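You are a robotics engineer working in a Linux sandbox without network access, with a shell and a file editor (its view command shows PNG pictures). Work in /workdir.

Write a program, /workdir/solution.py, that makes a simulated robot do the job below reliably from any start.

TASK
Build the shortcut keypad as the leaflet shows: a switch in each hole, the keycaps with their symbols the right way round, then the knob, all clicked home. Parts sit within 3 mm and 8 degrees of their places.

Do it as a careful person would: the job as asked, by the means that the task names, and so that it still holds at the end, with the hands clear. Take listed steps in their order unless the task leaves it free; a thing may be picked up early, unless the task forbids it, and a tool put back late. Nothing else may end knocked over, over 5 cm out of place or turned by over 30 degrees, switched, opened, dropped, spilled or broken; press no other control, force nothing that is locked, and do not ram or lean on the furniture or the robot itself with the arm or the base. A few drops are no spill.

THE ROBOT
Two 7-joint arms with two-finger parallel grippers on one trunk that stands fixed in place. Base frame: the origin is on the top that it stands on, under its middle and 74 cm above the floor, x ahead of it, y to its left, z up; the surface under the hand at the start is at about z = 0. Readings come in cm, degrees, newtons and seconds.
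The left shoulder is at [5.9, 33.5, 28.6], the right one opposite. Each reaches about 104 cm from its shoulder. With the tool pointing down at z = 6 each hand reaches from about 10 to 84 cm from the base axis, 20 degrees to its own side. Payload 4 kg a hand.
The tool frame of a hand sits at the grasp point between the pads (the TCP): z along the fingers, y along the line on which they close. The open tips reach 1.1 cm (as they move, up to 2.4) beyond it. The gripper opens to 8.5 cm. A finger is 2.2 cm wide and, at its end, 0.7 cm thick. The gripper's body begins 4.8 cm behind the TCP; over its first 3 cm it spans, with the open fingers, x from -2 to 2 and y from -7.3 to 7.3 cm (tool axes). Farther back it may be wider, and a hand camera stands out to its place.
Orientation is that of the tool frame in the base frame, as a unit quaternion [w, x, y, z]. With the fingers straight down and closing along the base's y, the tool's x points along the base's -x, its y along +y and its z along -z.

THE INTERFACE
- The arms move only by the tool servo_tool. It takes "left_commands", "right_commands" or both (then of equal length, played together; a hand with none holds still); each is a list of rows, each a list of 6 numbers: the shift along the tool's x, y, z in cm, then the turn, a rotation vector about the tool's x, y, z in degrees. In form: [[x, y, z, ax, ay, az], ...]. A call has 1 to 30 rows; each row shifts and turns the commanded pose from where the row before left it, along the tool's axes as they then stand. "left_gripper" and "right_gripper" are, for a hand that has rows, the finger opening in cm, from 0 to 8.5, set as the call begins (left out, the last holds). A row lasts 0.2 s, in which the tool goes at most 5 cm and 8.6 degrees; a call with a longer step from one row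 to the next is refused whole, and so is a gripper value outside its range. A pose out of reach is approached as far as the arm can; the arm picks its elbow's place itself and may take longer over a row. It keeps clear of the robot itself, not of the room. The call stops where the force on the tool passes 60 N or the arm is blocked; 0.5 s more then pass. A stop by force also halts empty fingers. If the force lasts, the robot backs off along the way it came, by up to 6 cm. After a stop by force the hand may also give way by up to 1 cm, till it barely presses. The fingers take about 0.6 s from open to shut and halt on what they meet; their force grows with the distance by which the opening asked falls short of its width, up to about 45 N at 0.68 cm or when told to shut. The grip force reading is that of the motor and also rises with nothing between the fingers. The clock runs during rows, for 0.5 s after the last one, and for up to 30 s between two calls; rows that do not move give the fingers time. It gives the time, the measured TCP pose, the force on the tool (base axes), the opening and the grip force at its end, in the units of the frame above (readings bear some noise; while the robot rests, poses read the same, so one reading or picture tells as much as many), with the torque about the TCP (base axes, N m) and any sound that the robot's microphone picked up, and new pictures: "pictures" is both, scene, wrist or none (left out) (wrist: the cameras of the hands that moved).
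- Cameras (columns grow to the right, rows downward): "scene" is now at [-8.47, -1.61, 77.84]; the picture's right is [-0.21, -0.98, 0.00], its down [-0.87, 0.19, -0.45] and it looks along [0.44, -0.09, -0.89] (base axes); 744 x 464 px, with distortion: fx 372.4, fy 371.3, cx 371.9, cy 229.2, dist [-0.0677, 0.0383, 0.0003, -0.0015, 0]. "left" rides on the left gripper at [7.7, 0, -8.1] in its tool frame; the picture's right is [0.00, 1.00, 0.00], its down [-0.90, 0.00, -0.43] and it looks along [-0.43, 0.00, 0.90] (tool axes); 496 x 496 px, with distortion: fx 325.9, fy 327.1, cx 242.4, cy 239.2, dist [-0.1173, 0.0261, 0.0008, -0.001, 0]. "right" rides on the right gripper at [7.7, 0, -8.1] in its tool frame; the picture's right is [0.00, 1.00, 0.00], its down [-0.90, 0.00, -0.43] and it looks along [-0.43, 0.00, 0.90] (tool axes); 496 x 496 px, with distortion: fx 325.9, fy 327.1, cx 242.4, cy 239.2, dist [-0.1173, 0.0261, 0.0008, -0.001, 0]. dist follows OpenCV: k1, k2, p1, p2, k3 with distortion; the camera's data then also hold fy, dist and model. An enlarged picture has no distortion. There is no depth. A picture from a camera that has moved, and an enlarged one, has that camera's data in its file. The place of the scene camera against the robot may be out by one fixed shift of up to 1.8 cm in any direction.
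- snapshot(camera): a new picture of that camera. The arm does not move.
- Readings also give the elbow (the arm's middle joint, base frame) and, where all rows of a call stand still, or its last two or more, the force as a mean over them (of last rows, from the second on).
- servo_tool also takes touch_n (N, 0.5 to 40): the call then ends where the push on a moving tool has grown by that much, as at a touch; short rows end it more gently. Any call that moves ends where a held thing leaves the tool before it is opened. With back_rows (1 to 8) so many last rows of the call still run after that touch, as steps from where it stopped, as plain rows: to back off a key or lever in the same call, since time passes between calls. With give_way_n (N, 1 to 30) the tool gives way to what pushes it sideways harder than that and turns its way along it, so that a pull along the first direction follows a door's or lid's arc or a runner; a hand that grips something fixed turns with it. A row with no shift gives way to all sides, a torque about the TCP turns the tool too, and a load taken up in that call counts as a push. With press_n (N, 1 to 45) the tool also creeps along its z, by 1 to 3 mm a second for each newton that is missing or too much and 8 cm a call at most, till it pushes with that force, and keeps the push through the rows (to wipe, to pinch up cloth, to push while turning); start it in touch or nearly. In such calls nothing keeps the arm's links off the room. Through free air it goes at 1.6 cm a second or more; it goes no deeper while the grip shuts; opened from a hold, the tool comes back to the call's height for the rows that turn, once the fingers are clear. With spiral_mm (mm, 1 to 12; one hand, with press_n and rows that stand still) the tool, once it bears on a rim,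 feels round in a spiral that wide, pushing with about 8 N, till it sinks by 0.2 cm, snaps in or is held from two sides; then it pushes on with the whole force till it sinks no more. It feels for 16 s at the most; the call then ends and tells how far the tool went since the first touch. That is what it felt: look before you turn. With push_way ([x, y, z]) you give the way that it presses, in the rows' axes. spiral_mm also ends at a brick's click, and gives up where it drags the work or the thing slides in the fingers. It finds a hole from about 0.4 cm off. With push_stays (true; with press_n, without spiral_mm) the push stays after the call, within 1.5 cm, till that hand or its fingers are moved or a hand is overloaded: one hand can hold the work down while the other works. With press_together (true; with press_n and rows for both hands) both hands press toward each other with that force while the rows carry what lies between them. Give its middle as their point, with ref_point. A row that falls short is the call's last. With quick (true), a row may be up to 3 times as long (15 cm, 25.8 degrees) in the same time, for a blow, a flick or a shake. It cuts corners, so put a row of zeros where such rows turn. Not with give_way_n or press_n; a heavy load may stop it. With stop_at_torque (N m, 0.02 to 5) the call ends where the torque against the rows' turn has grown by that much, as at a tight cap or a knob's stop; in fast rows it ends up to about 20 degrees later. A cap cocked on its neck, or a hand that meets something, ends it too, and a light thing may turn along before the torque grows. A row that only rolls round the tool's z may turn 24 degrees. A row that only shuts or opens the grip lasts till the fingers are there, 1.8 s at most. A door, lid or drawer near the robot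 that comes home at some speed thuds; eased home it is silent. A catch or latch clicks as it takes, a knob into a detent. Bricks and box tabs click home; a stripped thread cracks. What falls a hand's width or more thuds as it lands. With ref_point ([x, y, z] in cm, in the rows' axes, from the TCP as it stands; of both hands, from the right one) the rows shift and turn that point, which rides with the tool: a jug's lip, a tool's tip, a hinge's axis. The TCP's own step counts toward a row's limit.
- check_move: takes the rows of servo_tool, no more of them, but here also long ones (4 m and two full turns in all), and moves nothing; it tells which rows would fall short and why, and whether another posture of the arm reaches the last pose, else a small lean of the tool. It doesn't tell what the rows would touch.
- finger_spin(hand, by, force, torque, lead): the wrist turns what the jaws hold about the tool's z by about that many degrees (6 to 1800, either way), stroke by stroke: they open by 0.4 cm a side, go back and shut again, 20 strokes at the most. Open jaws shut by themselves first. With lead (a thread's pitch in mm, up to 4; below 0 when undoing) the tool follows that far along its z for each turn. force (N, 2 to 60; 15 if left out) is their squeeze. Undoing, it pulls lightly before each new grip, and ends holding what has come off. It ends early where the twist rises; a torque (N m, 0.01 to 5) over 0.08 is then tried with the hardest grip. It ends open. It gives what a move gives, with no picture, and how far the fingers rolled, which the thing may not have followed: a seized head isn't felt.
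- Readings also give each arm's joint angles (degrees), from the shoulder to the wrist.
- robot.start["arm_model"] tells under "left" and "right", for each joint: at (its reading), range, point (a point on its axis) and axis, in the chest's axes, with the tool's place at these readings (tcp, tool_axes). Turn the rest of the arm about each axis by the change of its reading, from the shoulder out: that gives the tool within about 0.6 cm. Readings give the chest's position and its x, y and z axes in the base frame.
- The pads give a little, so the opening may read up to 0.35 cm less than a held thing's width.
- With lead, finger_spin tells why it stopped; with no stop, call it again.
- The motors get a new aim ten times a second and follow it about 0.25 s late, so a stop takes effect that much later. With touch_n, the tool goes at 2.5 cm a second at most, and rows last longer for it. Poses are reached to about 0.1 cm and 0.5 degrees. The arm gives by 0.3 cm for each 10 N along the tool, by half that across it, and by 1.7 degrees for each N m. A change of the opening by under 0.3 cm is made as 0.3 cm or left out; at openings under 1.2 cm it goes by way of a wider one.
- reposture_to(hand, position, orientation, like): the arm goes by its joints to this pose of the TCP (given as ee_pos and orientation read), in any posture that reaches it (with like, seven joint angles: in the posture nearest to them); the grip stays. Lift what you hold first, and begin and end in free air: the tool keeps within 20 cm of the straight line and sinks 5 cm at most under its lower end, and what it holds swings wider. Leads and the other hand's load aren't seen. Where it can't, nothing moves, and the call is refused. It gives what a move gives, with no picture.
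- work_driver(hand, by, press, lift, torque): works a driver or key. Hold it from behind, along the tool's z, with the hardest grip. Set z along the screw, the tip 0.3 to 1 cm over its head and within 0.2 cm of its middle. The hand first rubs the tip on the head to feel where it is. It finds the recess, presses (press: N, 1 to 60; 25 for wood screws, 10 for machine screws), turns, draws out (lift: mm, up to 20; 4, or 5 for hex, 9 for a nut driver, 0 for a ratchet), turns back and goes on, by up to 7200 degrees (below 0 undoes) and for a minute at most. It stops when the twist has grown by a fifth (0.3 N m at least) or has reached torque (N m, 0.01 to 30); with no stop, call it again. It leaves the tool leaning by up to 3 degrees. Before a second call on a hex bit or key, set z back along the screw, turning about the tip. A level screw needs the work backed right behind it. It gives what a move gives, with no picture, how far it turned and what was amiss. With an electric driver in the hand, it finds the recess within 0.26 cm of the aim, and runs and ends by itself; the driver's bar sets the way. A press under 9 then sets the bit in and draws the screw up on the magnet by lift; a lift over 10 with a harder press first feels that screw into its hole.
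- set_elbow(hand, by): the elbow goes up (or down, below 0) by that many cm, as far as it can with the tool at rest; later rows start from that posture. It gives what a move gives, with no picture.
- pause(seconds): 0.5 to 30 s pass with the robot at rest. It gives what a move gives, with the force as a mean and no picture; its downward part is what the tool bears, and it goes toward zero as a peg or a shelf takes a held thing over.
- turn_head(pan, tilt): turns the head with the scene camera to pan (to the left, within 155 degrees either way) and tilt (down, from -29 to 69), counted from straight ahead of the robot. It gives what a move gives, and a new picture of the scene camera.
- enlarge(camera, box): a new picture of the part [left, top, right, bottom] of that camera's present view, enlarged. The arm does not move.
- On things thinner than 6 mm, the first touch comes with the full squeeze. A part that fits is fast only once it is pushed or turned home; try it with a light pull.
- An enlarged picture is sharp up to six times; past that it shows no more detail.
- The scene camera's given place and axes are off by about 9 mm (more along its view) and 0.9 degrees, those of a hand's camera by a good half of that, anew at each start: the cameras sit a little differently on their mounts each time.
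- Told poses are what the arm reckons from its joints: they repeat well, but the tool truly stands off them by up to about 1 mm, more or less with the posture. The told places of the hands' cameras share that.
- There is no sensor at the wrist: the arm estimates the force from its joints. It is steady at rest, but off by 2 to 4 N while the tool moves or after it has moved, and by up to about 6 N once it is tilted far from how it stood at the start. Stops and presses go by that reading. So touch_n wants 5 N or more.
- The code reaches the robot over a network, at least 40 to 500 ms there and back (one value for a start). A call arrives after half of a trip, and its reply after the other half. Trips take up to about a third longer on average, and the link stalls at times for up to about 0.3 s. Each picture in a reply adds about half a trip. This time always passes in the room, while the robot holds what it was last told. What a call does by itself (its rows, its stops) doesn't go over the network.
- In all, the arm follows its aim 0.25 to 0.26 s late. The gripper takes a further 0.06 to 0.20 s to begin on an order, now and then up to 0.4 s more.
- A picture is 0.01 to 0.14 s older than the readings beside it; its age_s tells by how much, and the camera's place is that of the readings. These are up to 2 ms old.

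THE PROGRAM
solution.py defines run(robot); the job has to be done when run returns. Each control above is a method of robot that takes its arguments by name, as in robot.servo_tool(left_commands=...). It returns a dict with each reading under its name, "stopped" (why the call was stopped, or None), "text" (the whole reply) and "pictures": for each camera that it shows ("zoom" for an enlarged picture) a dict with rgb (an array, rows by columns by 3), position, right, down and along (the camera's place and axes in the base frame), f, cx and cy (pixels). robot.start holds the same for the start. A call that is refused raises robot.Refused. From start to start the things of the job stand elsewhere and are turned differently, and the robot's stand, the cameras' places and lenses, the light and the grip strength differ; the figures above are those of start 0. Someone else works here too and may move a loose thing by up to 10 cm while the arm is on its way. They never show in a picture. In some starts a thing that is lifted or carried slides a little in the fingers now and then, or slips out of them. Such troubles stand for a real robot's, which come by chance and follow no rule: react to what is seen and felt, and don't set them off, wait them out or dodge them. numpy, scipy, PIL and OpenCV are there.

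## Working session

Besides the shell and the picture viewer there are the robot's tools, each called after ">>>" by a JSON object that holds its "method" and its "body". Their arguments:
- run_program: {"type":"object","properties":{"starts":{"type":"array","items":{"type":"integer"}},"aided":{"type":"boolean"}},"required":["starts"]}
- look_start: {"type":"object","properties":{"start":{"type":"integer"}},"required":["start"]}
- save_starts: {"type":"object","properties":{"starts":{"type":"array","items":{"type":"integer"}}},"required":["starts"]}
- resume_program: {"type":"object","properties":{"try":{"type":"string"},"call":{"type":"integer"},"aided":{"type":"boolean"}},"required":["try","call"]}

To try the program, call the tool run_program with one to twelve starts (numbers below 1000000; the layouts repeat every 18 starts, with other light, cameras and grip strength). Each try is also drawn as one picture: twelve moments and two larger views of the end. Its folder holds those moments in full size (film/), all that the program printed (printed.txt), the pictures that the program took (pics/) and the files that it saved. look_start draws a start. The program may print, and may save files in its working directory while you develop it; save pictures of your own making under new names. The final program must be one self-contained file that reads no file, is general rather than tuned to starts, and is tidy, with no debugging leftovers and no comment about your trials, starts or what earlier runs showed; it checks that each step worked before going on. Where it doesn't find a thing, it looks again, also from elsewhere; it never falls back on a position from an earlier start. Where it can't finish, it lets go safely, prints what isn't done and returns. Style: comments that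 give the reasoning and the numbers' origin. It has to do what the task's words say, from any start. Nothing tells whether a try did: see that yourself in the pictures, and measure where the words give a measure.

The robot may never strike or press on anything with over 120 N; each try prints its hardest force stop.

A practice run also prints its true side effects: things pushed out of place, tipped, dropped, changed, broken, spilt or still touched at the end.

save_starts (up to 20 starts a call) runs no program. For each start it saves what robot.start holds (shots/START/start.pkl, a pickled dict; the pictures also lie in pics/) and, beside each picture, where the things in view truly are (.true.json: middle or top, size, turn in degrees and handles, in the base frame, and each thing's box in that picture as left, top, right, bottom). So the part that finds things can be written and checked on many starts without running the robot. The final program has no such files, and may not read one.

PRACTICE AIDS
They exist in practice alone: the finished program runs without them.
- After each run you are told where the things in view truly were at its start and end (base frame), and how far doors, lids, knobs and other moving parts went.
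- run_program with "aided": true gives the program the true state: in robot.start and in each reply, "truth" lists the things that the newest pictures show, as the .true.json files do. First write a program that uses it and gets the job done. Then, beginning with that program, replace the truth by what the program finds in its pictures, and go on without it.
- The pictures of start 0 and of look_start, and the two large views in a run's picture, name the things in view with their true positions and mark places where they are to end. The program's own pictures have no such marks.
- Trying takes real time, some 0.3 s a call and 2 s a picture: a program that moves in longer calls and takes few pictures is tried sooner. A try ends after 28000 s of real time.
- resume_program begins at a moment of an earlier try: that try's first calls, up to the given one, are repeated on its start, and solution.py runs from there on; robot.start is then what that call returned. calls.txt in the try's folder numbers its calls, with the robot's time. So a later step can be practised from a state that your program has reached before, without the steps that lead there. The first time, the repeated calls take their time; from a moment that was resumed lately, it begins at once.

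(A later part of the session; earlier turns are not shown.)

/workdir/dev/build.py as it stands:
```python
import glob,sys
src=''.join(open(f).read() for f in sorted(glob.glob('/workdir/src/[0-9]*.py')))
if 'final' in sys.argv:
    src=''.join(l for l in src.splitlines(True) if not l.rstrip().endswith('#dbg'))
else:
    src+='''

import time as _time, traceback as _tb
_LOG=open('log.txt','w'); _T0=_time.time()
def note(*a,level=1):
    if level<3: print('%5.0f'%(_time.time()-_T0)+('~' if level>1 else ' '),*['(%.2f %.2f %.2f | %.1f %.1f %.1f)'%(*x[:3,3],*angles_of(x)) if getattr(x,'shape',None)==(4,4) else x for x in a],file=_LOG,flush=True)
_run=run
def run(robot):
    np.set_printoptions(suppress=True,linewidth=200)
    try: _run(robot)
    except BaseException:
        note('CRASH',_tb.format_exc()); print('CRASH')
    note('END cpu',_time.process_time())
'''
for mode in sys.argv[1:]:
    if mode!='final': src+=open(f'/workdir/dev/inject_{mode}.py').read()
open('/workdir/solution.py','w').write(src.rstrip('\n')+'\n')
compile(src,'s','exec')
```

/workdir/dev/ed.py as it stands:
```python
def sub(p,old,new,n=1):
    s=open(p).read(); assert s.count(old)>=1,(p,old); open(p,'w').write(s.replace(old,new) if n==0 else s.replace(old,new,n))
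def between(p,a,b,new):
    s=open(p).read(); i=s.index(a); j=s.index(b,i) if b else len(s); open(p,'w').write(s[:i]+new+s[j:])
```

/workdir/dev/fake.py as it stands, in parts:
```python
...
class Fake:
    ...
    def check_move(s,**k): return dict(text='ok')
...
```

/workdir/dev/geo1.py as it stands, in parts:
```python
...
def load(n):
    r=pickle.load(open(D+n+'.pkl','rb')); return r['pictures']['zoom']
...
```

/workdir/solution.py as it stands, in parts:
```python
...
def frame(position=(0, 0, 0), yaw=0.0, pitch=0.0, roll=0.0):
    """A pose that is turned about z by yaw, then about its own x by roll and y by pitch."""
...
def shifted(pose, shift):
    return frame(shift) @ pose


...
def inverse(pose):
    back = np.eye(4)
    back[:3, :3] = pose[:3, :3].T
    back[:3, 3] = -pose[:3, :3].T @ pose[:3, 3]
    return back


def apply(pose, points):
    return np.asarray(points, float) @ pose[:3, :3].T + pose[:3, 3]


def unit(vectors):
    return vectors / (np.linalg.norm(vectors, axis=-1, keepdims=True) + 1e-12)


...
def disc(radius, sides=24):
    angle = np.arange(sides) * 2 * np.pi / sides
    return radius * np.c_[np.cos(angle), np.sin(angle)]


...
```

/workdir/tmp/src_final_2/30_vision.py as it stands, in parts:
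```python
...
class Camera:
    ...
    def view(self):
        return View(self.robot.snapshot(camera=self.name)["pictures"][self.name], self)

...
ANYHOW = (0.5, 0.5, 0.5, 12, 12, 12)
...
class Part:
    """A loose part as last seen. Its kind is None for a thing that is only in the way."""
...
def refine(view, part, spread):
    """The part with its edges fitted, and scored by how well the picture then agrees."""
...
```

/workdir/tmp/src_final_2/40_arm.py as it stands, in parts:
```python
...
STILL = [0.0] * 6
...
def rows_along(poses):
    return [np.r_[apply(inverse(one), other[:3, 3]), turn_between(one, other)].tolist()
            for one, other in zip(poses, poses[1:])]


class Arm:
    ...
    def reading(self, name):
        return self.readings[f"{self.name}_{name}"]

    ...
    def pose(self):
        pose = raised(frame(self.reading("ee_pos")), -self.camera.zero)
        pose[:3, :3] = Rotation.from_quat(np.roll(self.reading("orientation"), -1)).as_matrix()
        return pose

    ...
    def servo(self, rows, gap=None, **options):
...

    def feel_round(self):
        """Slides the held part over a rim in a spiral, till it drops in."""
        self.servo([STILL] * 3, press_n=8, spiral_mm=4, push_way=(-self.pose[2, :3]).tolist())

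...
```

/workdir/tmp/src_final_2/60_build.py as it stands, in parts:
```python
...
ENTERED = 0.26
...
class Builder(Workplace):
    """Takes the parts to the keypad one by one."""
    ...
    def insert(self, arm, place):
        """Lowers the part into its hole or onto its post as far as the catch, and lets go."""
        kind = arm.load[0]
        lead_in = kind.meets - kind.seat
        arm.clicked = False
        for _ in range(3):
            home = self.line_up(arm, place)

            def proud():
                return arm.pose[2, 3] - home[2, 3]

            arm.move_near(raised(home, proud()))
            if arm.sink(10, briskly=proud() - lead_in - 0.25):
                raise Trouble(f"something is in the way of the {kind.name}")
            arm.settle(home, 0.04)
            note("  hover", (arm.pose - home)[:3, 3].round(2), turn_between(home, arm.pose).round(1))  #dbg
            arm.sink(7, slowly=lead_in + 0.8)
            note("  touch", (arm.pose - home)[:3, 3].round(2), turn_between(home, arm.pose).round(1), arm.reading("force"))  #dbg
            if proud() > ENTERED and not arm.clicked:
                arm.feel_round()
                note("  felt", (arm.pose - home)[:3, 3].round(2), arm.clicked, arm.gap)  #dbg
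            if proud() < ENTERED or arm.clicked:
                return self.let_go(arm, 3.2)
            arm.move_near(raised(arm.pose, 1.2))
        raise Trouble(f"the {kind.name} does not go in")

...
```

```bash
cd /workdir && sed -n 303,330p src/60_build.py && sed -n 480,490p src/30_vision.py && sed -n 612,620p src/30_vision.py && sed -n 128,141p src/40_arm.py && cat dev/ed.py && grep -n -A12 "held \[" runs/024_start2/log.txt | grep -E "held|touch|felt|home\?|hover" | head -50 | cut -c1-150
```

```text
        return arm.pose

    def measure_held(self, arm):
        """Where the part truly is in the fingers; it may have slid since it was gripped."""
        kind, held = arm.load
        if not arm.holding:
            raise Trouble(f"the {kind.name} has slipped out")
        view = arm.view(enlarged=True)

        def fitted_from(pitch):
            # The pads keep the part in their middle, but it can swing and slide between them.
            swung = frame((0, 0, 2), pitch=pitch) @ frame((0, -held[1, 3], -2)) @ held
            pose = slide_onto_edges(view, kind.shape, arm.pose @ swung, 0.6)
            # The camera's remaining error shifts part and fingers alike.
            aside = (inverse(arm.pose) @ pose)[1, 3]
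            view.blockers = [(finger_shape(arm.gap), arm.pose @ frame((0, aside, 0)))]
            return fit_edges(view, kind.shape, pose, (0.3, 0.3, 0.3, 5, 10, 5), (8, 5, 2.5))

        pose, support = fitted_from(0)
        note("  held", (inverse(arm.pose) @ pose)[:3, 3].round(3), angles_of(frame(pitch=180) @ inverse(arm.pose) @ pose).round(1), "moved", (inverse(arm.pose) @ pose - held)[:3, 3].round(2), round(support, 2), arm.gap)  #dbg
        if support < 0.7:
            pose, support = max(map(fitted_from, range(-30, 31, 10)), key=lambda fit: fit[1])
            note("  held, wide", (inverse(arm.pose) @ pose)[:3, 3].round(3), angles_of(frame(pitch=180) @ inverse(arm.pose) @ pose).round(1), round(support, 2))  #dbg
        if support < 0.6:
            raise Trouble(f"the {kind.name} is not to be made out in the fingers")
        arm.load = kind, inverse(arm.pose) @ pose
        return arm.load[1]

    shape, pixel = part.kind.shape, view.pixel_size(part.middle)
    reaches = np.maximum(np.array([0.16, 0.1, 0.05]) / pixel, 1.5)
    pose, support = fit_edges(view, shape, part.pose, spread, reaches)
    # The outline says nothing about the symbol's way round.
    turns = [pose @ frame(yaw=yaw) for yaw in range(0, 360 // part.kind.symmetry, 90)]
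    scores = [likeness(view, shape, turned) for turned in turns]
    result = Part(part.kind, turns[np.argmax(scores)], (part.score + support + max(scores)) / 3)
    result.dbg = (round(part.score, 2), round(support, 2), np.round(scores, 2).tolist())  #dbg
    return result


            middle = view.at_height(point, height)
            readings = recognise(view, middle, ground, kind, every_way(kind, height))
            found = [refine(view, reading, ANYHOW) for reading in readings[:12]]
            options += found
            note("   stray?", point.round(1), round(height, 1), [(o.middle.round(1).tolist(), round(tilt_of(o.pose)), round(o.score, 2), o.dbg) for o in sorted(found, key=lambda o: -o.score)[:1]], level=2)  #dbg
    others = [part.middle for part in loose if part.kind not in (None, kind)]
    options = [part for part in options
               if all(np.linalg.norm(part.middle - other) > 1.3 for other in others)]
    best = max(options, key=lambda part: part.score, default=None)
    def check(self, way):
        """What the robot says to going from here through all these stations."""
        poses = [self.pose]
        for start, goal in zip([self.here(), *way], way):
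            poses += glide(start, goal, 40, 90)[1:]
        try:
            text = self.robot.check_move(**{self.name + "_commands": rows_along(poses)})["text"]
        except self.robot.Refused:
            note("check refused", len(poses))  #dbg
            return "The way is so long that rows would fall short."
        if "fall short" in text: note("   check", self.name, np.round(way).astype(int)[:, :5].tolist(), text[28:170].replace("\n", " "), level=2)  #dbg
        return text

    def servo(self, rows, gap=None, **options):
def sub(p,old,new,n=1):
    s=open(p).read(); assert s.count(old)>=1,(p,old); open(p,'w').write(s.replace(old,new) if n==0 else s.replace(old,new,n))
def between(p,a,b,new):
    s=open(p).read(); i=s.index(a); j=s.index(b,i) if b else len(s); open(p,'w').write(s[:i]+new+s[j:])
59:  167    held [-0.012  0.003  3.026] [-179.9    0.1   -0.2] moved [-0.04 -0.    0.08] 0.86 1.44
65-  174    hover [ 0.03 -0.02  0.73] [-0.2  0.   0. ]
67-  177    touch [-0.02  0.03  0.11] [-0.2  0.   0. ] [-0.2, 2.1, 0.0]
69-  180    home? switch [-0.01  0.02  0.1 ] -0.1 (1.0, 0.85, [0.93])
85:  207    held [-0.085 -0.003  3.039] [-179.9    0.     0.1] moved [-0.05  0.03  0.1 ] 0.87 1.44
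90-  214    hover [-0.01  0.03  0.83] [0.1 0.1 0.1]
92-  217    touch [0.05 0.   0.41] [0.1 0.1 0.1] [-1.2, -0.6, -1.0]
93-  243    felt [-0.72  0.28  0.02] False 1.44
96-  249    home? switch [0.02 0.02 0.1 ] -0.9 (1.0, 0.86, [0.92])
146:  351    held [-0.094  0.004  2.942] [-179.9    0.1   -0.2] moved [-0.08 -0.02  0.04] 0.85 1.44
151-  359    hover [-0.02 -0.03  0.76] [-0.1  0.1 -0.3]
153-  363    touch [-0.07  0.01  0.1 ] [-0.1  0.1 -0.3] [-0.1, -0.1, 2.1]
155-  367    home? switch [-0.02 -0.    0.1 ] -1.3 (1.0, 0.87, [0.94])
171:  396    held [-0.049 -0.004  2.978] [179.9   0.3   0. ] moved [-0.06  0.    0.11] 0.84 1.44
179-  411    hover [ 0.   -0.06  0.77] [ 0.5  0.1 -0.1]
181-  414    touch [ 0.01 -0.05  0.38] [ 0.5  0.1 -0.1] [0.1, 1.1, 0.1]
182-  446    felt [ 0.02 -0.37  0.04] False 1.44
230:  565    held [-0.094  0.004  2.971] [-179.2    0.3   -0.2] moved [-0.05  0.03  0.06] 0.82 1.44
234-  572    hover [0.01 0.01 0.71] [ 0.1 -0.4  0.1]
236-  576    touch [0.04 0.06 0.38] [ 0.2 -0.3  0.1] [-1.2, 1.6, -1.4]
237-  609    felt [-0.71  0.16  0.02] False 1.44
239-  615    home? switch [-0.04  0.02  0.1 ] 0.0 (1.0, 0.91, [0.91])
265:  665    held [-0.117 -0.001  3.021] [179.9   0.4   0. ] moved [-0.04 -0.04  0.11] 0.8 1.44
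270-  674    hover [ 0.01 -0.02  0.83] [-0.   0.1  0.2]
272-  677    touch [0.03 0.   0.36] [-0.   0.1  0.2] [-0.4, 1.3, -1.6]
273-  713    felt [ 0.32 -0.41  0.01] False 1.44
276-  720    home? switch [-0.03 -0.01  0.1 ] 0.3 (1.0, 0.91, [0.93])
323:  841    held [-0.08   0.014  2.96 ] [179.7  -0.1  -0.4] moved [-0.05 -0.01  0.05] 0.88 1.44
327-  850    hover [ 0.01 -0.01  0.78] [-0.4 -0.   0.2]
329-  853    touch [-0.04  0.02  0.23] [-0.4 -0.   0.2] [-1.2, 1.2, 2.4]
331-  858    home? switch [-0.01  0.    0.1 ] 1.7 (1.0, 0.94, [0.94])
409: 1048    held [0.018 0.017 2.969] [180.   -0.   -0.2] moved [-0.05  0.02  0.07] 0.85 1.44
413- 1055    hover [0.   0.01 0.77] [-0.3  0.4  0.2]
415- 1058    touch [ 0.01 -0.06  0.4 ] [-0.2  0.3  0.2] [0.0, 0.2, 2.0]
416- 1091    felt [-0.11  0.98  0.07] False 1.44
609: 1641    held [-0.076  0.001  3.009] [-180.     0.3   -0.1] moved [-0.06 -0.02  0.08] 0.82 1.44
614- 1651    hover [ 0.01 -0.03  0.78] [ 0.1  0.1 -0.3]
616- 1654    touch [-0.   -0.02  0.35] [ 0.   0.1 -0.3] [1.3, 0.9, -2.0]
617- 1691    felt [-0.33  0.31  0.03] False 1.44
620- 1699    home? switch [-0.02  0.01  0.1 ] 0.5 (1.0, 0.96, [0.95])
716: 1907    held [-0.045  0.015  2.459] [179.9  -0.4  -0.1] moved [-0.05  0.07  0.05] 0.84 1.78
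723- 1919    hover [-0.02 -0.03  0.67] [-0.3  0.3  0.1]
725- 1924    touch [-0.02 -0.06  0.08] [-0.3  0.3  0.1] [-0.3, -1.5, 2.9]
727- 1930    home? red keycap [ 0.   -0.03  0.1 ] -0.0 (1.0, 0.97, [0.97])
814: 2165    held [ 0.035 -0.001  2.452] [180.   -0.9  -0. ] moved [-0.02 -0.07  0.06] 0.82 1.78
818- 2174    hover [0.   0.   0.64] [-0.1 -0.1 -0.4]
820- 2179    touch [0.03 0.03 0.17] [-0.1 -0.1 -0.4] [3.5, 2.2, -1.4]
822- 2183    home? green keycap [0.02 0.02 0.1 ] 0.5 (1.0, 1.0, [0.97, 0.83, 0.78, 0.84])
888: 2283    held [-0.004 -0.002  2.449] [-0.3  0.8 -0.2] moved [-0.01  0.    0.06] 0.88 1.78
892- 2291    hover [ 0.02 -0.03  0.6 ] [ 0.2 -0.  -0.1]
```

```bash
cd /workdir && diff -r src tmp/src_final_2 && python - <<'EOF'
import sys; sys.path.insert(0,'dev')
from ed import *
b='src/60_build.py'; a='src/40_arm.py'; v='src/30_vision.py'
sub(b,'''        arm.load = kind, inverse(arm.pose) @ pose
        return arm.load[1]
''','''        # One picture tells the part's distance only to about 1 %, or 0.15 cm. So unless it is seen
        # to have slid across the line of sight, it is as far away as when it was gripped.
        seen = inverse(arm.pose) @ pose
        sight = unit(seen[:3, 3] - apply(inverse(arm.pose), view.eye))
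        slid = (seen - held)[:3, 3] * (1, 0, 1)
        if np.linalg.norm(np.cross(slid, sight)) < 0.08:
            seen = shifted(seen, -np.clip(slid @ sight, -0.15, 0.15) * sight)
        note("  taken as", seen[:3, 3].round(3))  #dbg
        arm.load = kind, seen
        return seen
''')
sub(b,'''            if proud() > ENTERED and not arm.clicked:
                arm.feel_round()
                note("  felt", (arm.pose - home)[:3, 3].round(2), arm.clicked, arm.gap)  #dbg
''','''            # The spiral reaches farther than the rub, but it can drag the keypad along.
            for search in (arm.rub, arm.feel_round):
                if proud() > ENTERED and not arm.clicked:
                    search()
                    note("  " + search.__name__, (arm.pose - home)[:3, 3].round(2), arm.clicked, arm.gap, arm.reading("force"))  #dbg
''')
sub(a,'''    def feel_round(self):
''','''    def rub(self):
        """Slides the held part once round a small circle with a light push, so that it drops off a
        chamfer. The arm's give takes about 0.05 cm off the radius."""
        circle = [frame((*point, 0)) for point in disc(0.18, 10)]
        rows = rows_along([np.eye(4), *circle, circle[0], np.eye(4)])
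        self.servo(rows + [STILL] * 2, press_n=8, push_way=(-self.pose[2, :3]).tolist())

    def feel_round(self):
''')
# the temporaries that only served the debug lines
sub(v,'''    result = Part(part.kind, turns[np.argmax(scores)], (part.score + support + max(scores)) / 3)
    result.dbg = (round(part.score, 2), round(support, 2), np.round(scores, 2).tolist())  #dbg
    return result
''','''    result = Part(part.kind, turns[np.argmax(scores)], (part.score + support + max(scores)) / 3)  #dbg
    result.dbg = (round(part.score, 2), round(support, 2), np.round(scores, 2).tolist())  #dbg
    return result  #dbg
    return Part(part.kind, turns[np.argmax(scores)], (part.score + support + max(scores)) / 3)
''')
sub(v,'''            found = [refine(view, reading, ANYHOW) for reading in readings[:12]]
            options += found
''','''            before = len(options)  #dbg
            options += [refine(view, reading, ANYHOW) for reading in readings[:12]]
            found = options[before:]  #dbg
''')
between(a,'''        try:
            text = self.robot.check_move''','''    def servo(''','''        try:
            return self.robot.check_move(**{self.name + "_commands": rows_along(poses)})["text"]
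        except self.robot.Refused:
            note("check refused", len(poses))  #dbg
            return "The way is so long that rows would fall short."

''')
open('dev/inject_aim.py','w').write('''
_rng = np.random.default_rng(5)
_line_up = Builder.line_up
def line_up(self, arm, place):
    home = _line_up(self, arm, place)
    angle, size = _rng.uniform(0, 2 * np.pi), _rng.uniform(0.09, 0.2)
    off = np.array([size * np.cos(angle), size * np.sin(angle), 0])
    note("  INJECT", off.round(2), round(size, 2))
    return shifted(home, off)
Builder.line_up = line_up
''')
EOF
python dev/build.py aim && grep -n "def rub" -A7 solution.py
```

```text
1196:    def rub(self):
1197-        """Slides the held part once round a small circle with a light push, so that it drops off a
1198-        chamfer. The arm's give takes about 0.05 cm off the radius."""
1199-        circle = [frame((*point, 0)) for point in disc(0.18, 10)]
1200-        rows = rows_along([np.eye(4), *circle, circle[0], np.eye(4)])
1201-        self.servo(rows + [STILL] * 2, press_n=8, push_way=(-self.pose[2, :3]).tolist())
1202-
1203-    def feel_round(self):
```

>>> {"method": "run_program", "body": {"starts": [54917,37623], "aided": true}}

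```text
start 54917: the program ran to its end; ended at 1428 s after 938 calls; force stops 0; side effects: none; picture: runs/038_start54917/film.png
truly, at the start (base frame, cm): shortcut keypad middle [46.0, -4.6, 1.5], turned -6.0 degrees; key mechanism middle [23.2, -9.8, 0.8], turned 105.0 degrees; key mechanism middle [57.9, 2.2, 0.8], turned 26.0 degrees; key mechanism middle [26.1, -5.5, 0.8], turned 79.0 degrees; key mechanism middle [31.7, 11.8, 0.8], turned 78.0 degrees; key mechanism middle [44.7, 9.6, 0.8], turned -175.0 degrees; key mechanism middle [15.2, 12.7, 0.8], turned 103.0 degrees; key mechanism middle [31.2, -3.1, 0.8], turned -159.0 degrees; key mechanism middle [46.8, -15.8, 0.8], turned 152.0 degrees; key mechanism middle [14.2, -2.5, 0.8], turned -170.0 degrees; red keycap middle [72.3, 3.4, 0.6], turned 106.0 degrees; green keycap middle [73.4, -14.3, 0.6], turned 146.0 degrees; yellow keycap middle [73.7, -4.5, 0.6], turned -78.0 degrees; black keycap middle [51.0, 6.6, 0.6], turned -141.0 degrees; blue keycap middle [58.4, -3.1, 0.6], turned 148.0 degrees; white keycap middle [77.7, -3.9, 0.6], turned 0.0 degrees
truly, at the end (base frame, cm): shortcut keypad middle [45.6, -4.0, 1.5], turned -8.0 degrees; key mechanism middle [50.6, -3.0, 1.9], turned 82.0 degrees; key mechanism middle [48.2, -2.7, 1.9], turned 82.0 degrees; key mechanism middle [43.4, -2.0, 1.9], turned 82.0 degrees; key mechanism middle [40.6, -5.1, 1.9], turned 82.0 degrees; key mechanism middle [41.0, -1.7, 1.9], turned 173.0 degrees; key mechanism middle [45.3, -5.7, 1.9], turned 82.0 degrees; key mechanism middle [47.7, -6.0, 1.9], turned 83.0 degrees; key mechanism middle [45.8, -2.3, 1.9], turned 172.0 degrees; key mechanism middle [43.0, -5.4, 1.9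], turned -98.0 degrees; red keycap middle [41.0, -1.7, 2.9], turned 83.0 degrees; green keycap middle [43.4, -2.0, 2.9], turned -7.0 degrees; yellow keycap middle [45.8, -2.3, 2.9], turned -7.0 degrees; black keycap middle [48.2, -2.7, 2.9], turned -98.0 degrees; blue keycap middle [50.6, -3.0, 2.9], turned -8.0 degrees; white keycap middle [40.6, -5.1, 2.9], turned -8.0 degrees
The switch needs another go: the part has slipped out of the left hand.
The switch needs another go: the part has slipped out of the left hand.
The switch needs another go: the fingers did not get the switch.

start 37623: the program ran to its end; ended at 1164 s after 847 calls; force stops 0; side effects: none; picture: runs/038_start37623/film.png
truly, at the start (base frame, cm): shortcut keypad middle [41.6, -10.8, 1.5], turned 66.0 degrees; key mechanism middle [48.0, 4.9, 0.8], turned -74.0 degrees; key mechanism middle [28.7, 1.6, 0.8], turned -98.0 degrees; key mechanism middle [43.8, 10.3, 0.8], turned -39.0 degrees; key mechanism middle [56.0, -18.2, 0.8], turned 124.0 degrees; key mechanism middle [21.6, -2.3, 0.8], turned -76.0 degrees; key mechanism middle [33.7, 14.3, 0.8], turned -149.0 degrees; key mechanism middle [62.1, 12.1, 0.8], turned 11.0 degrees; key mechanism middle [24.9, 10.6, 0.8], turned -53.0 degrees; key mechanism middle [30.9, -21.6, 0.8], turned 83.0 degrees; red keycap middle [63.4, -12.9, 0.6], turned -42.0 degrees; green keycap middle [62.7, -19.4, 0.6], turned 85.0 degrees; yellow keycap middle [54.8, -7.2, 0.6], turned 11.0 degrees; black keycap middle [61.5, -3.5, 0.6], turned 8.0 degrees; blue keycap middle [52.2, -12.6, 0.6], turned 158.0 degrees; white keycap middle [78.7, 1.7, 0.6], turned 68.0 degrees
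truly, at the end (base frame, cm): shortcut keypad middle [40.9, -10.2, 1.5], turned 65.0 degrees; key mechanism middle [40.4, -7.3, 1.9], turned -25.0 degrees; key mechanism middle [38.4, -11.6, 1.9], turned -115.0 degrees; key mechanism middle [37.3, -13.8, 1.9], turned -25.0 degrees; key mechanism middle [43.5, -8.7, 1.9], turned 155.0 degrees; key mechanism middle [39.4, -9.4, 1.9], turned -115.0 degrees; key mechanism middle [40.4, -15.2, 1.9], turned 155.0 degrees; key mechanism middle [42.5, -10.9, 1.9], turned -25.0 degrees; key mechanism middle [41.4, -13.1, 1.9], turned 155.0 degrees; key mechanism middle [41.4, -5.1, 1.9], turned 65.0 degrees; red keycap middle [37.3, -13.8, 2.9], turned -25.0 degrees; green keycap middle [38.4, -11.6, 2.9], turned 65.0 degrees; yellow keycap middle [39.4, -9.4, 2.9], turned 65.0 degrees; black keycap middle [40.4, -7.3, 2.9], turned -25.0 degrees; blue keycap middle [41.4, -5.1, 2.9], turned 67.0 degrees; white keycap middle [40.4, -15.2, 2.9], turned 65.0 degrees
The switch needs another go: the fingers did not get the switch.
```

```bash
cd /workdir && for r in runs/038_start*; do echo $r; grep -E "INJECT|  touch|  rub|feel_round|TROUBLE|=== step" $r/log.txt | cut -c1-110 | awk '/INJECT/{printf "\n%s",$0;next} /touch/{match($0,/\[[^]]*\]/); printf " | T %s",substr($0,RSTART,RLENGTH);next} /rub|feel_round/{match($0,/\[[^]]*\]/); printf " | %s %s",$2,substr($0,RSTART,RLENGTH);next} /TROUBLE/{printf " | TROUBLE"} /step/{printf " (next %s)",$5}'; echo; done; grep -E "held \[|taken as" runs/038_start54917/log.txt | head -14 | cut -c1-120
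```

```text
runs/038_start37623
 (next switch)
  171    INJECT [ 0.06 -0.17  0.  ] 0.18 | T [0.   0.08 0.42] | rub [0.12 0.07 0.1 ] (next switch)
  215    INJECT [-0.12 -0.01  0.  ] 0.12 | T [ 0.06 -0.    0.11] (next switch)
  259    INJECT [0.12 0.04 0.  ] 0.13 | T [-0.01  0.04  0.47] | rub [-0.09 -0.02  0.11] (next switch) | TROUBLE
  320    INJECT [-0.08  0.05  0.  ] 0.09 | T [-0.   -0.05  0.16] (next switch)
  364    INJECT [0.19 0.06 0.  ] 0.2 | T [0.02 0.02 0.52] | rub [0.11 0.02 0.52] | feel_round [-0.8   0.5   0.07] (next switch)
  439    INJECT [-0.07 -0.09  0.  ] 0.12 | T [0.04 0.07 0.11] (next switch)
  494    INJECT [-0.18  0.08  0.  ] 0.2 | T [0.03 0.01 0.52] | rub [ 0.09 -0.05  0.13] (next switch)
  571    INJECT [ 0.15 -0.11  0.  ] 0.18 | T [ 0.01 -0.06  0.52] | rub [0.17 0.07 0.52] | feel_round [-0.19  0.06  0.14] (next switch)
  644    INJECT [-0.11  0.09  0.  ] 0.14 | T [ 0.05 -0.03  0.11] (next red)
  682    INJECT [-0.04 -0.09  0.  ] 0.1 | T [0.05 0.02 0.15] (next green)
  718    INJECT [-0.11 -0.04  0.  ] 0.12 | T [0.08 0.05 0.13] (next yellow)
  763    INJECT [ 0.07 -0.07  0.  ] 0.1 | T [-0.05  0.06  0.14] (next black)
  809    INJECT [-0.08 -0.17  0.  ] 0.19 | T [0.01 0.06 0.13] (next blue)
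  863    INJECT [0.03 0.19 0.  ] 0.19 | T [0.03 0.01 0.38] | rub [0.02 0.12 0.36] | feel_round [ 0.5   0.08 -0.03] (next white)
 1021    INJECT [ 0.06 -0.07  0.  ] 0.09 | T [0.02 0.06 0.27] | rub [0.02 0.08 0.2 ] (next orange)
 1069    INJECT [-0.02 -0.09  0.  ] 0.09 | T [0.02 0.04 0.15] (next purple)
 1112    INJECT [-0.14 -0.    0.  ] 0.14 | T [ 0.09 -0.04  0.15] (next teal)
 1166    INJECT [0.04 0.12 0.  ] 0.13 | T [-0.01 -0.05  0.26] | rub [-0.01 -0.03  0.14] (next knob)
 1242    INJECT [ 0.04 -0.12  0.  ] 0.12 | T [0.03 0.03 1.02] | rub [-0.    0.07  0.15]
runs/038_start54917
 (next switch)
  176    INJECT [ 0.06 -0.17  0.  ] 0.18 | T [-0.   -0.03  0.53] | rub [ 0.05 -0.06  0.54] | feel_round [-0.64  0.61  0.07] (next switch)
  255    INJECT [-0.12 -0.01  0.  ] 0.12 | T [0.09 0.02 0.16] (next switch)
  302    INJECT [0.12 0.04 0.  ] 0.13 | T [-0.03 -0.02  0.48] | rub [-0.12 -0.06  0.12] (next switch) | TROUBLE
  405    INJECT [-0.08  0.05  0.  ] 0.09 | T [ 0.05 -0.08  0.16] (next switch)
  446    INJECT [0.19 0.06 0.  ] 0.2 | T [ 0.02 -0.07  0.5 ] | rub [ 0.11 -0.13  0.5 ] | feel_round [-0.59 -0.16  0.08] (next switch)
  526    INJECT [-0.07 -0.09  0.  ] 0.12 | T [0.02 0.01 0.42] | rub [-0.02 -0.02  0.12] (next switch)
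  575    INJECT [-0.18  0.08  0.  ] 0.2 | TROUBLE
  652    INJECT [ 0.15 -0.11  0.  ] 0.18 | T [-0.01  0.    0.52] | rub [-0.02 -0.04  0.51] | feel_round [0.51 0.84 0.15] (next switch) | TROUBLE
  739    INJECT [-0.11  0.09  0.  ] 0.14 | T [0.   0.07 0.51] | rub [ 0.07 -0.08  0.15] (next switch)
  820    INJECT [-0.04 -0.09  0.  ] 0.1 | T [ 0.05 -0.    0.18] (next red)
  904    INJECT [-0.11 -0.04  0.  ] 0.12 | T [0.07 0.02 0.13] (next green)
  963    INJECT [ 0.07 -0.07  0.  ] 0.1 | T [-0.08  0.04  0.24] (next yellow)
 1046    INJECT [-0.08 -0.17  0.  ] 0.19 | T [0.06 0.08 0.17] (next black)
 1091    INJECT [0.03 0.19 0.  ] 0.19 | T [ 0.05 -0.05  0.33] | rub [ 0.06 -0.06  0.12] (next blue)
 1158    INJECT [ 0.06 -0.07  0.  ] 0.09 | T [-0.03  0.02  0.14] (next white)
 1240    INJECT [-0.02 -0.09  0.  ] 0.09 | T [0.02 0.04 0.17] (next orange)
 1284    INJECT [-0.14 -0.    0.  ] 0.14 | T [-0.06 -0.02  0.41] | rub [0.12 0.01 0.16] (next purple)
 1342    INJECT [0.04 0.12 0.  ] 0.13 | T [0.02 0.01 0.24] (next teal)
 1402    INJECT [ 0.04 -0.12  0.  ] 0.12 | T [-0.01  0.07  0.18] (next knob)
 1444    INJECT [0.1  0.13 0.  ] 0.17 | T [ 0.03 -0.04  0.99] | rub [0.18 0.08 0.9 ] | feel_round [-0.46 -0.1   0.2 ]
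  174    held [-0.013  0.004  3.06 ] [179.5   0.3   0.3] moved [-0.08  0.    0.12] 0.77 1.44
  174    taken as [0.061 0.01  2.942]
  253    held [-0.017 -0.009  3.014] [-91.2  -0.7   0.3] moved [-0.09 -0.02  0.12] 0.79 1.44
  253    taken as [ 0.062 -0.001  2.889]
  299    held [-0.036 -0.005  3.068] [-90.7  -0.6   0.1] moved [-0.1   0.05  0.1 ] 0.78 1.44
  299    taken as [0.04  0.002 2.948]
  403    held [-0.133 -0.002  3.016] [-90.2  -0.4   0.6] moved [-0.1  -0.05  0.12] 0.81 1.44
  403    taken as [-0.052  0.006  2.89 ]
  443    held [-0.054 -0.007  3.036] [179.5   0.5   0.7] moved [-0.05  0.03  0.15] 0.83 1.44
  443    taken as [0.026 0.001 2.909]
  523    held [-0.06  -0.002  3.031] [-90.5  -0.6   0.1] moved [-0.08 -0.01  0.1 ] 0.76 1.44
  523    taken as [0.007 0.004 2.925]
  573    held [-0.054 -0.007  3.059] [178.8   0.3   0.7] moved [-0.09 -0.01  0.11] 0.78 1.44
  573    taken as [0.023 0.    2.938]
```

```bash
cd /workdir && python dev/build.py final && cp solution.py tmp/final_3.py && rm -rf tmp/src_final_3 && cp -r src tmp/src_final_3 && diff tmp/final_2.py solution.py; python -m pyflakes solution.py 2>&1 | head; grep -nE "note\(|dbg|open\(" solution.py; awk 'length>101' solution.py | wc -l; python -c "print([72000+180*k+k for k in range(12)],[(72000+181*k)%18 for k in range(12)])"
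```

```text
799,800c799
<     result = Part(part.kind, turns[np.argmax(scores)], (part.score + support + max(scores)) / 3)
<     return result
---
>     return Part(part.kind, turns[np.argmax(scores)], (part.score + support + max(scores)) / 3)
924,925c923
<             found = [refine(view, reading, ANYHOW) for reading in readings[:12]]
<             options += found
---
>             options += [refine(view, reading, ANYHOW) for reading in readings[:12]]
1066c1064
<             text = self.robot.check_move(**{self.name + "_commands": rows_along(poses)})["text"]
---
>             return self.robot.check_move(**{self.name + "_commands": rows_along(poses)})["text"]
1069d1066
<         return text
1177a1175,1181
>     def rub(self):
>         """Slides the held part once round a small circle with a light push, so that it drops off a
>         chamfer. The arm's give takes about 0.05 cm off the radius."""
>         circle = [frame((*point, 0)) for point in disc(0.18, 10)]
>         rows = rows_along([np.eye(4), *circle, circle[0], np.eye(4)])
>         self.servo(rows + [STILL] * 2, press_n=8, push_way=(-self.pose[2, :3]).tolist())
> 
1849,1850c1853,1861
<         arm.load = kind, inverse(arm.pose) @ pose
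<         return arm.load[1]
---
>         # One picture tells the part's distance only to about 1 %, or 0.15 cm. So unless it is seen
>         # to have slid across the line of sight, it is as far away as when it was gripped.
>         seen = inverse(arm.pose) @ pose
>         sight = unit(seen[:3, 3] - apply(inverse(arm.pose), view.eye))
>         slid = (seen - held)[:3, 3] * (1, 0, 1)
>         if np.linalg.norm(np.cross(slid, sight)) < 0.08:
>             seen = shifted(seen, -np.clip(slid @ sight, -0.15, 0.15) * sight)
>         arm.load = kind, seen
>         return seen
1928,1929c1939,1942
<             if proud() > ENTERED and not arm.clicked:
<                 arm.feel_round()
---
>             # The spiral reaches farther than the rub, but it can drag the keypad along.
>             for search in (arm.rub, arm.feel_round):
>                 if proud() > ENTERED and not arm.clicked:
>                     search()
python3.13: No module named pyflakes
1
[72000, 72181, 72362, 72543, 72724, 72905, 73086, 73267, 73448, 73629, 73810, 73991] [0, 1, 2, 3, 4, 5, 6, 7, 8, 9, 10, 11]
```

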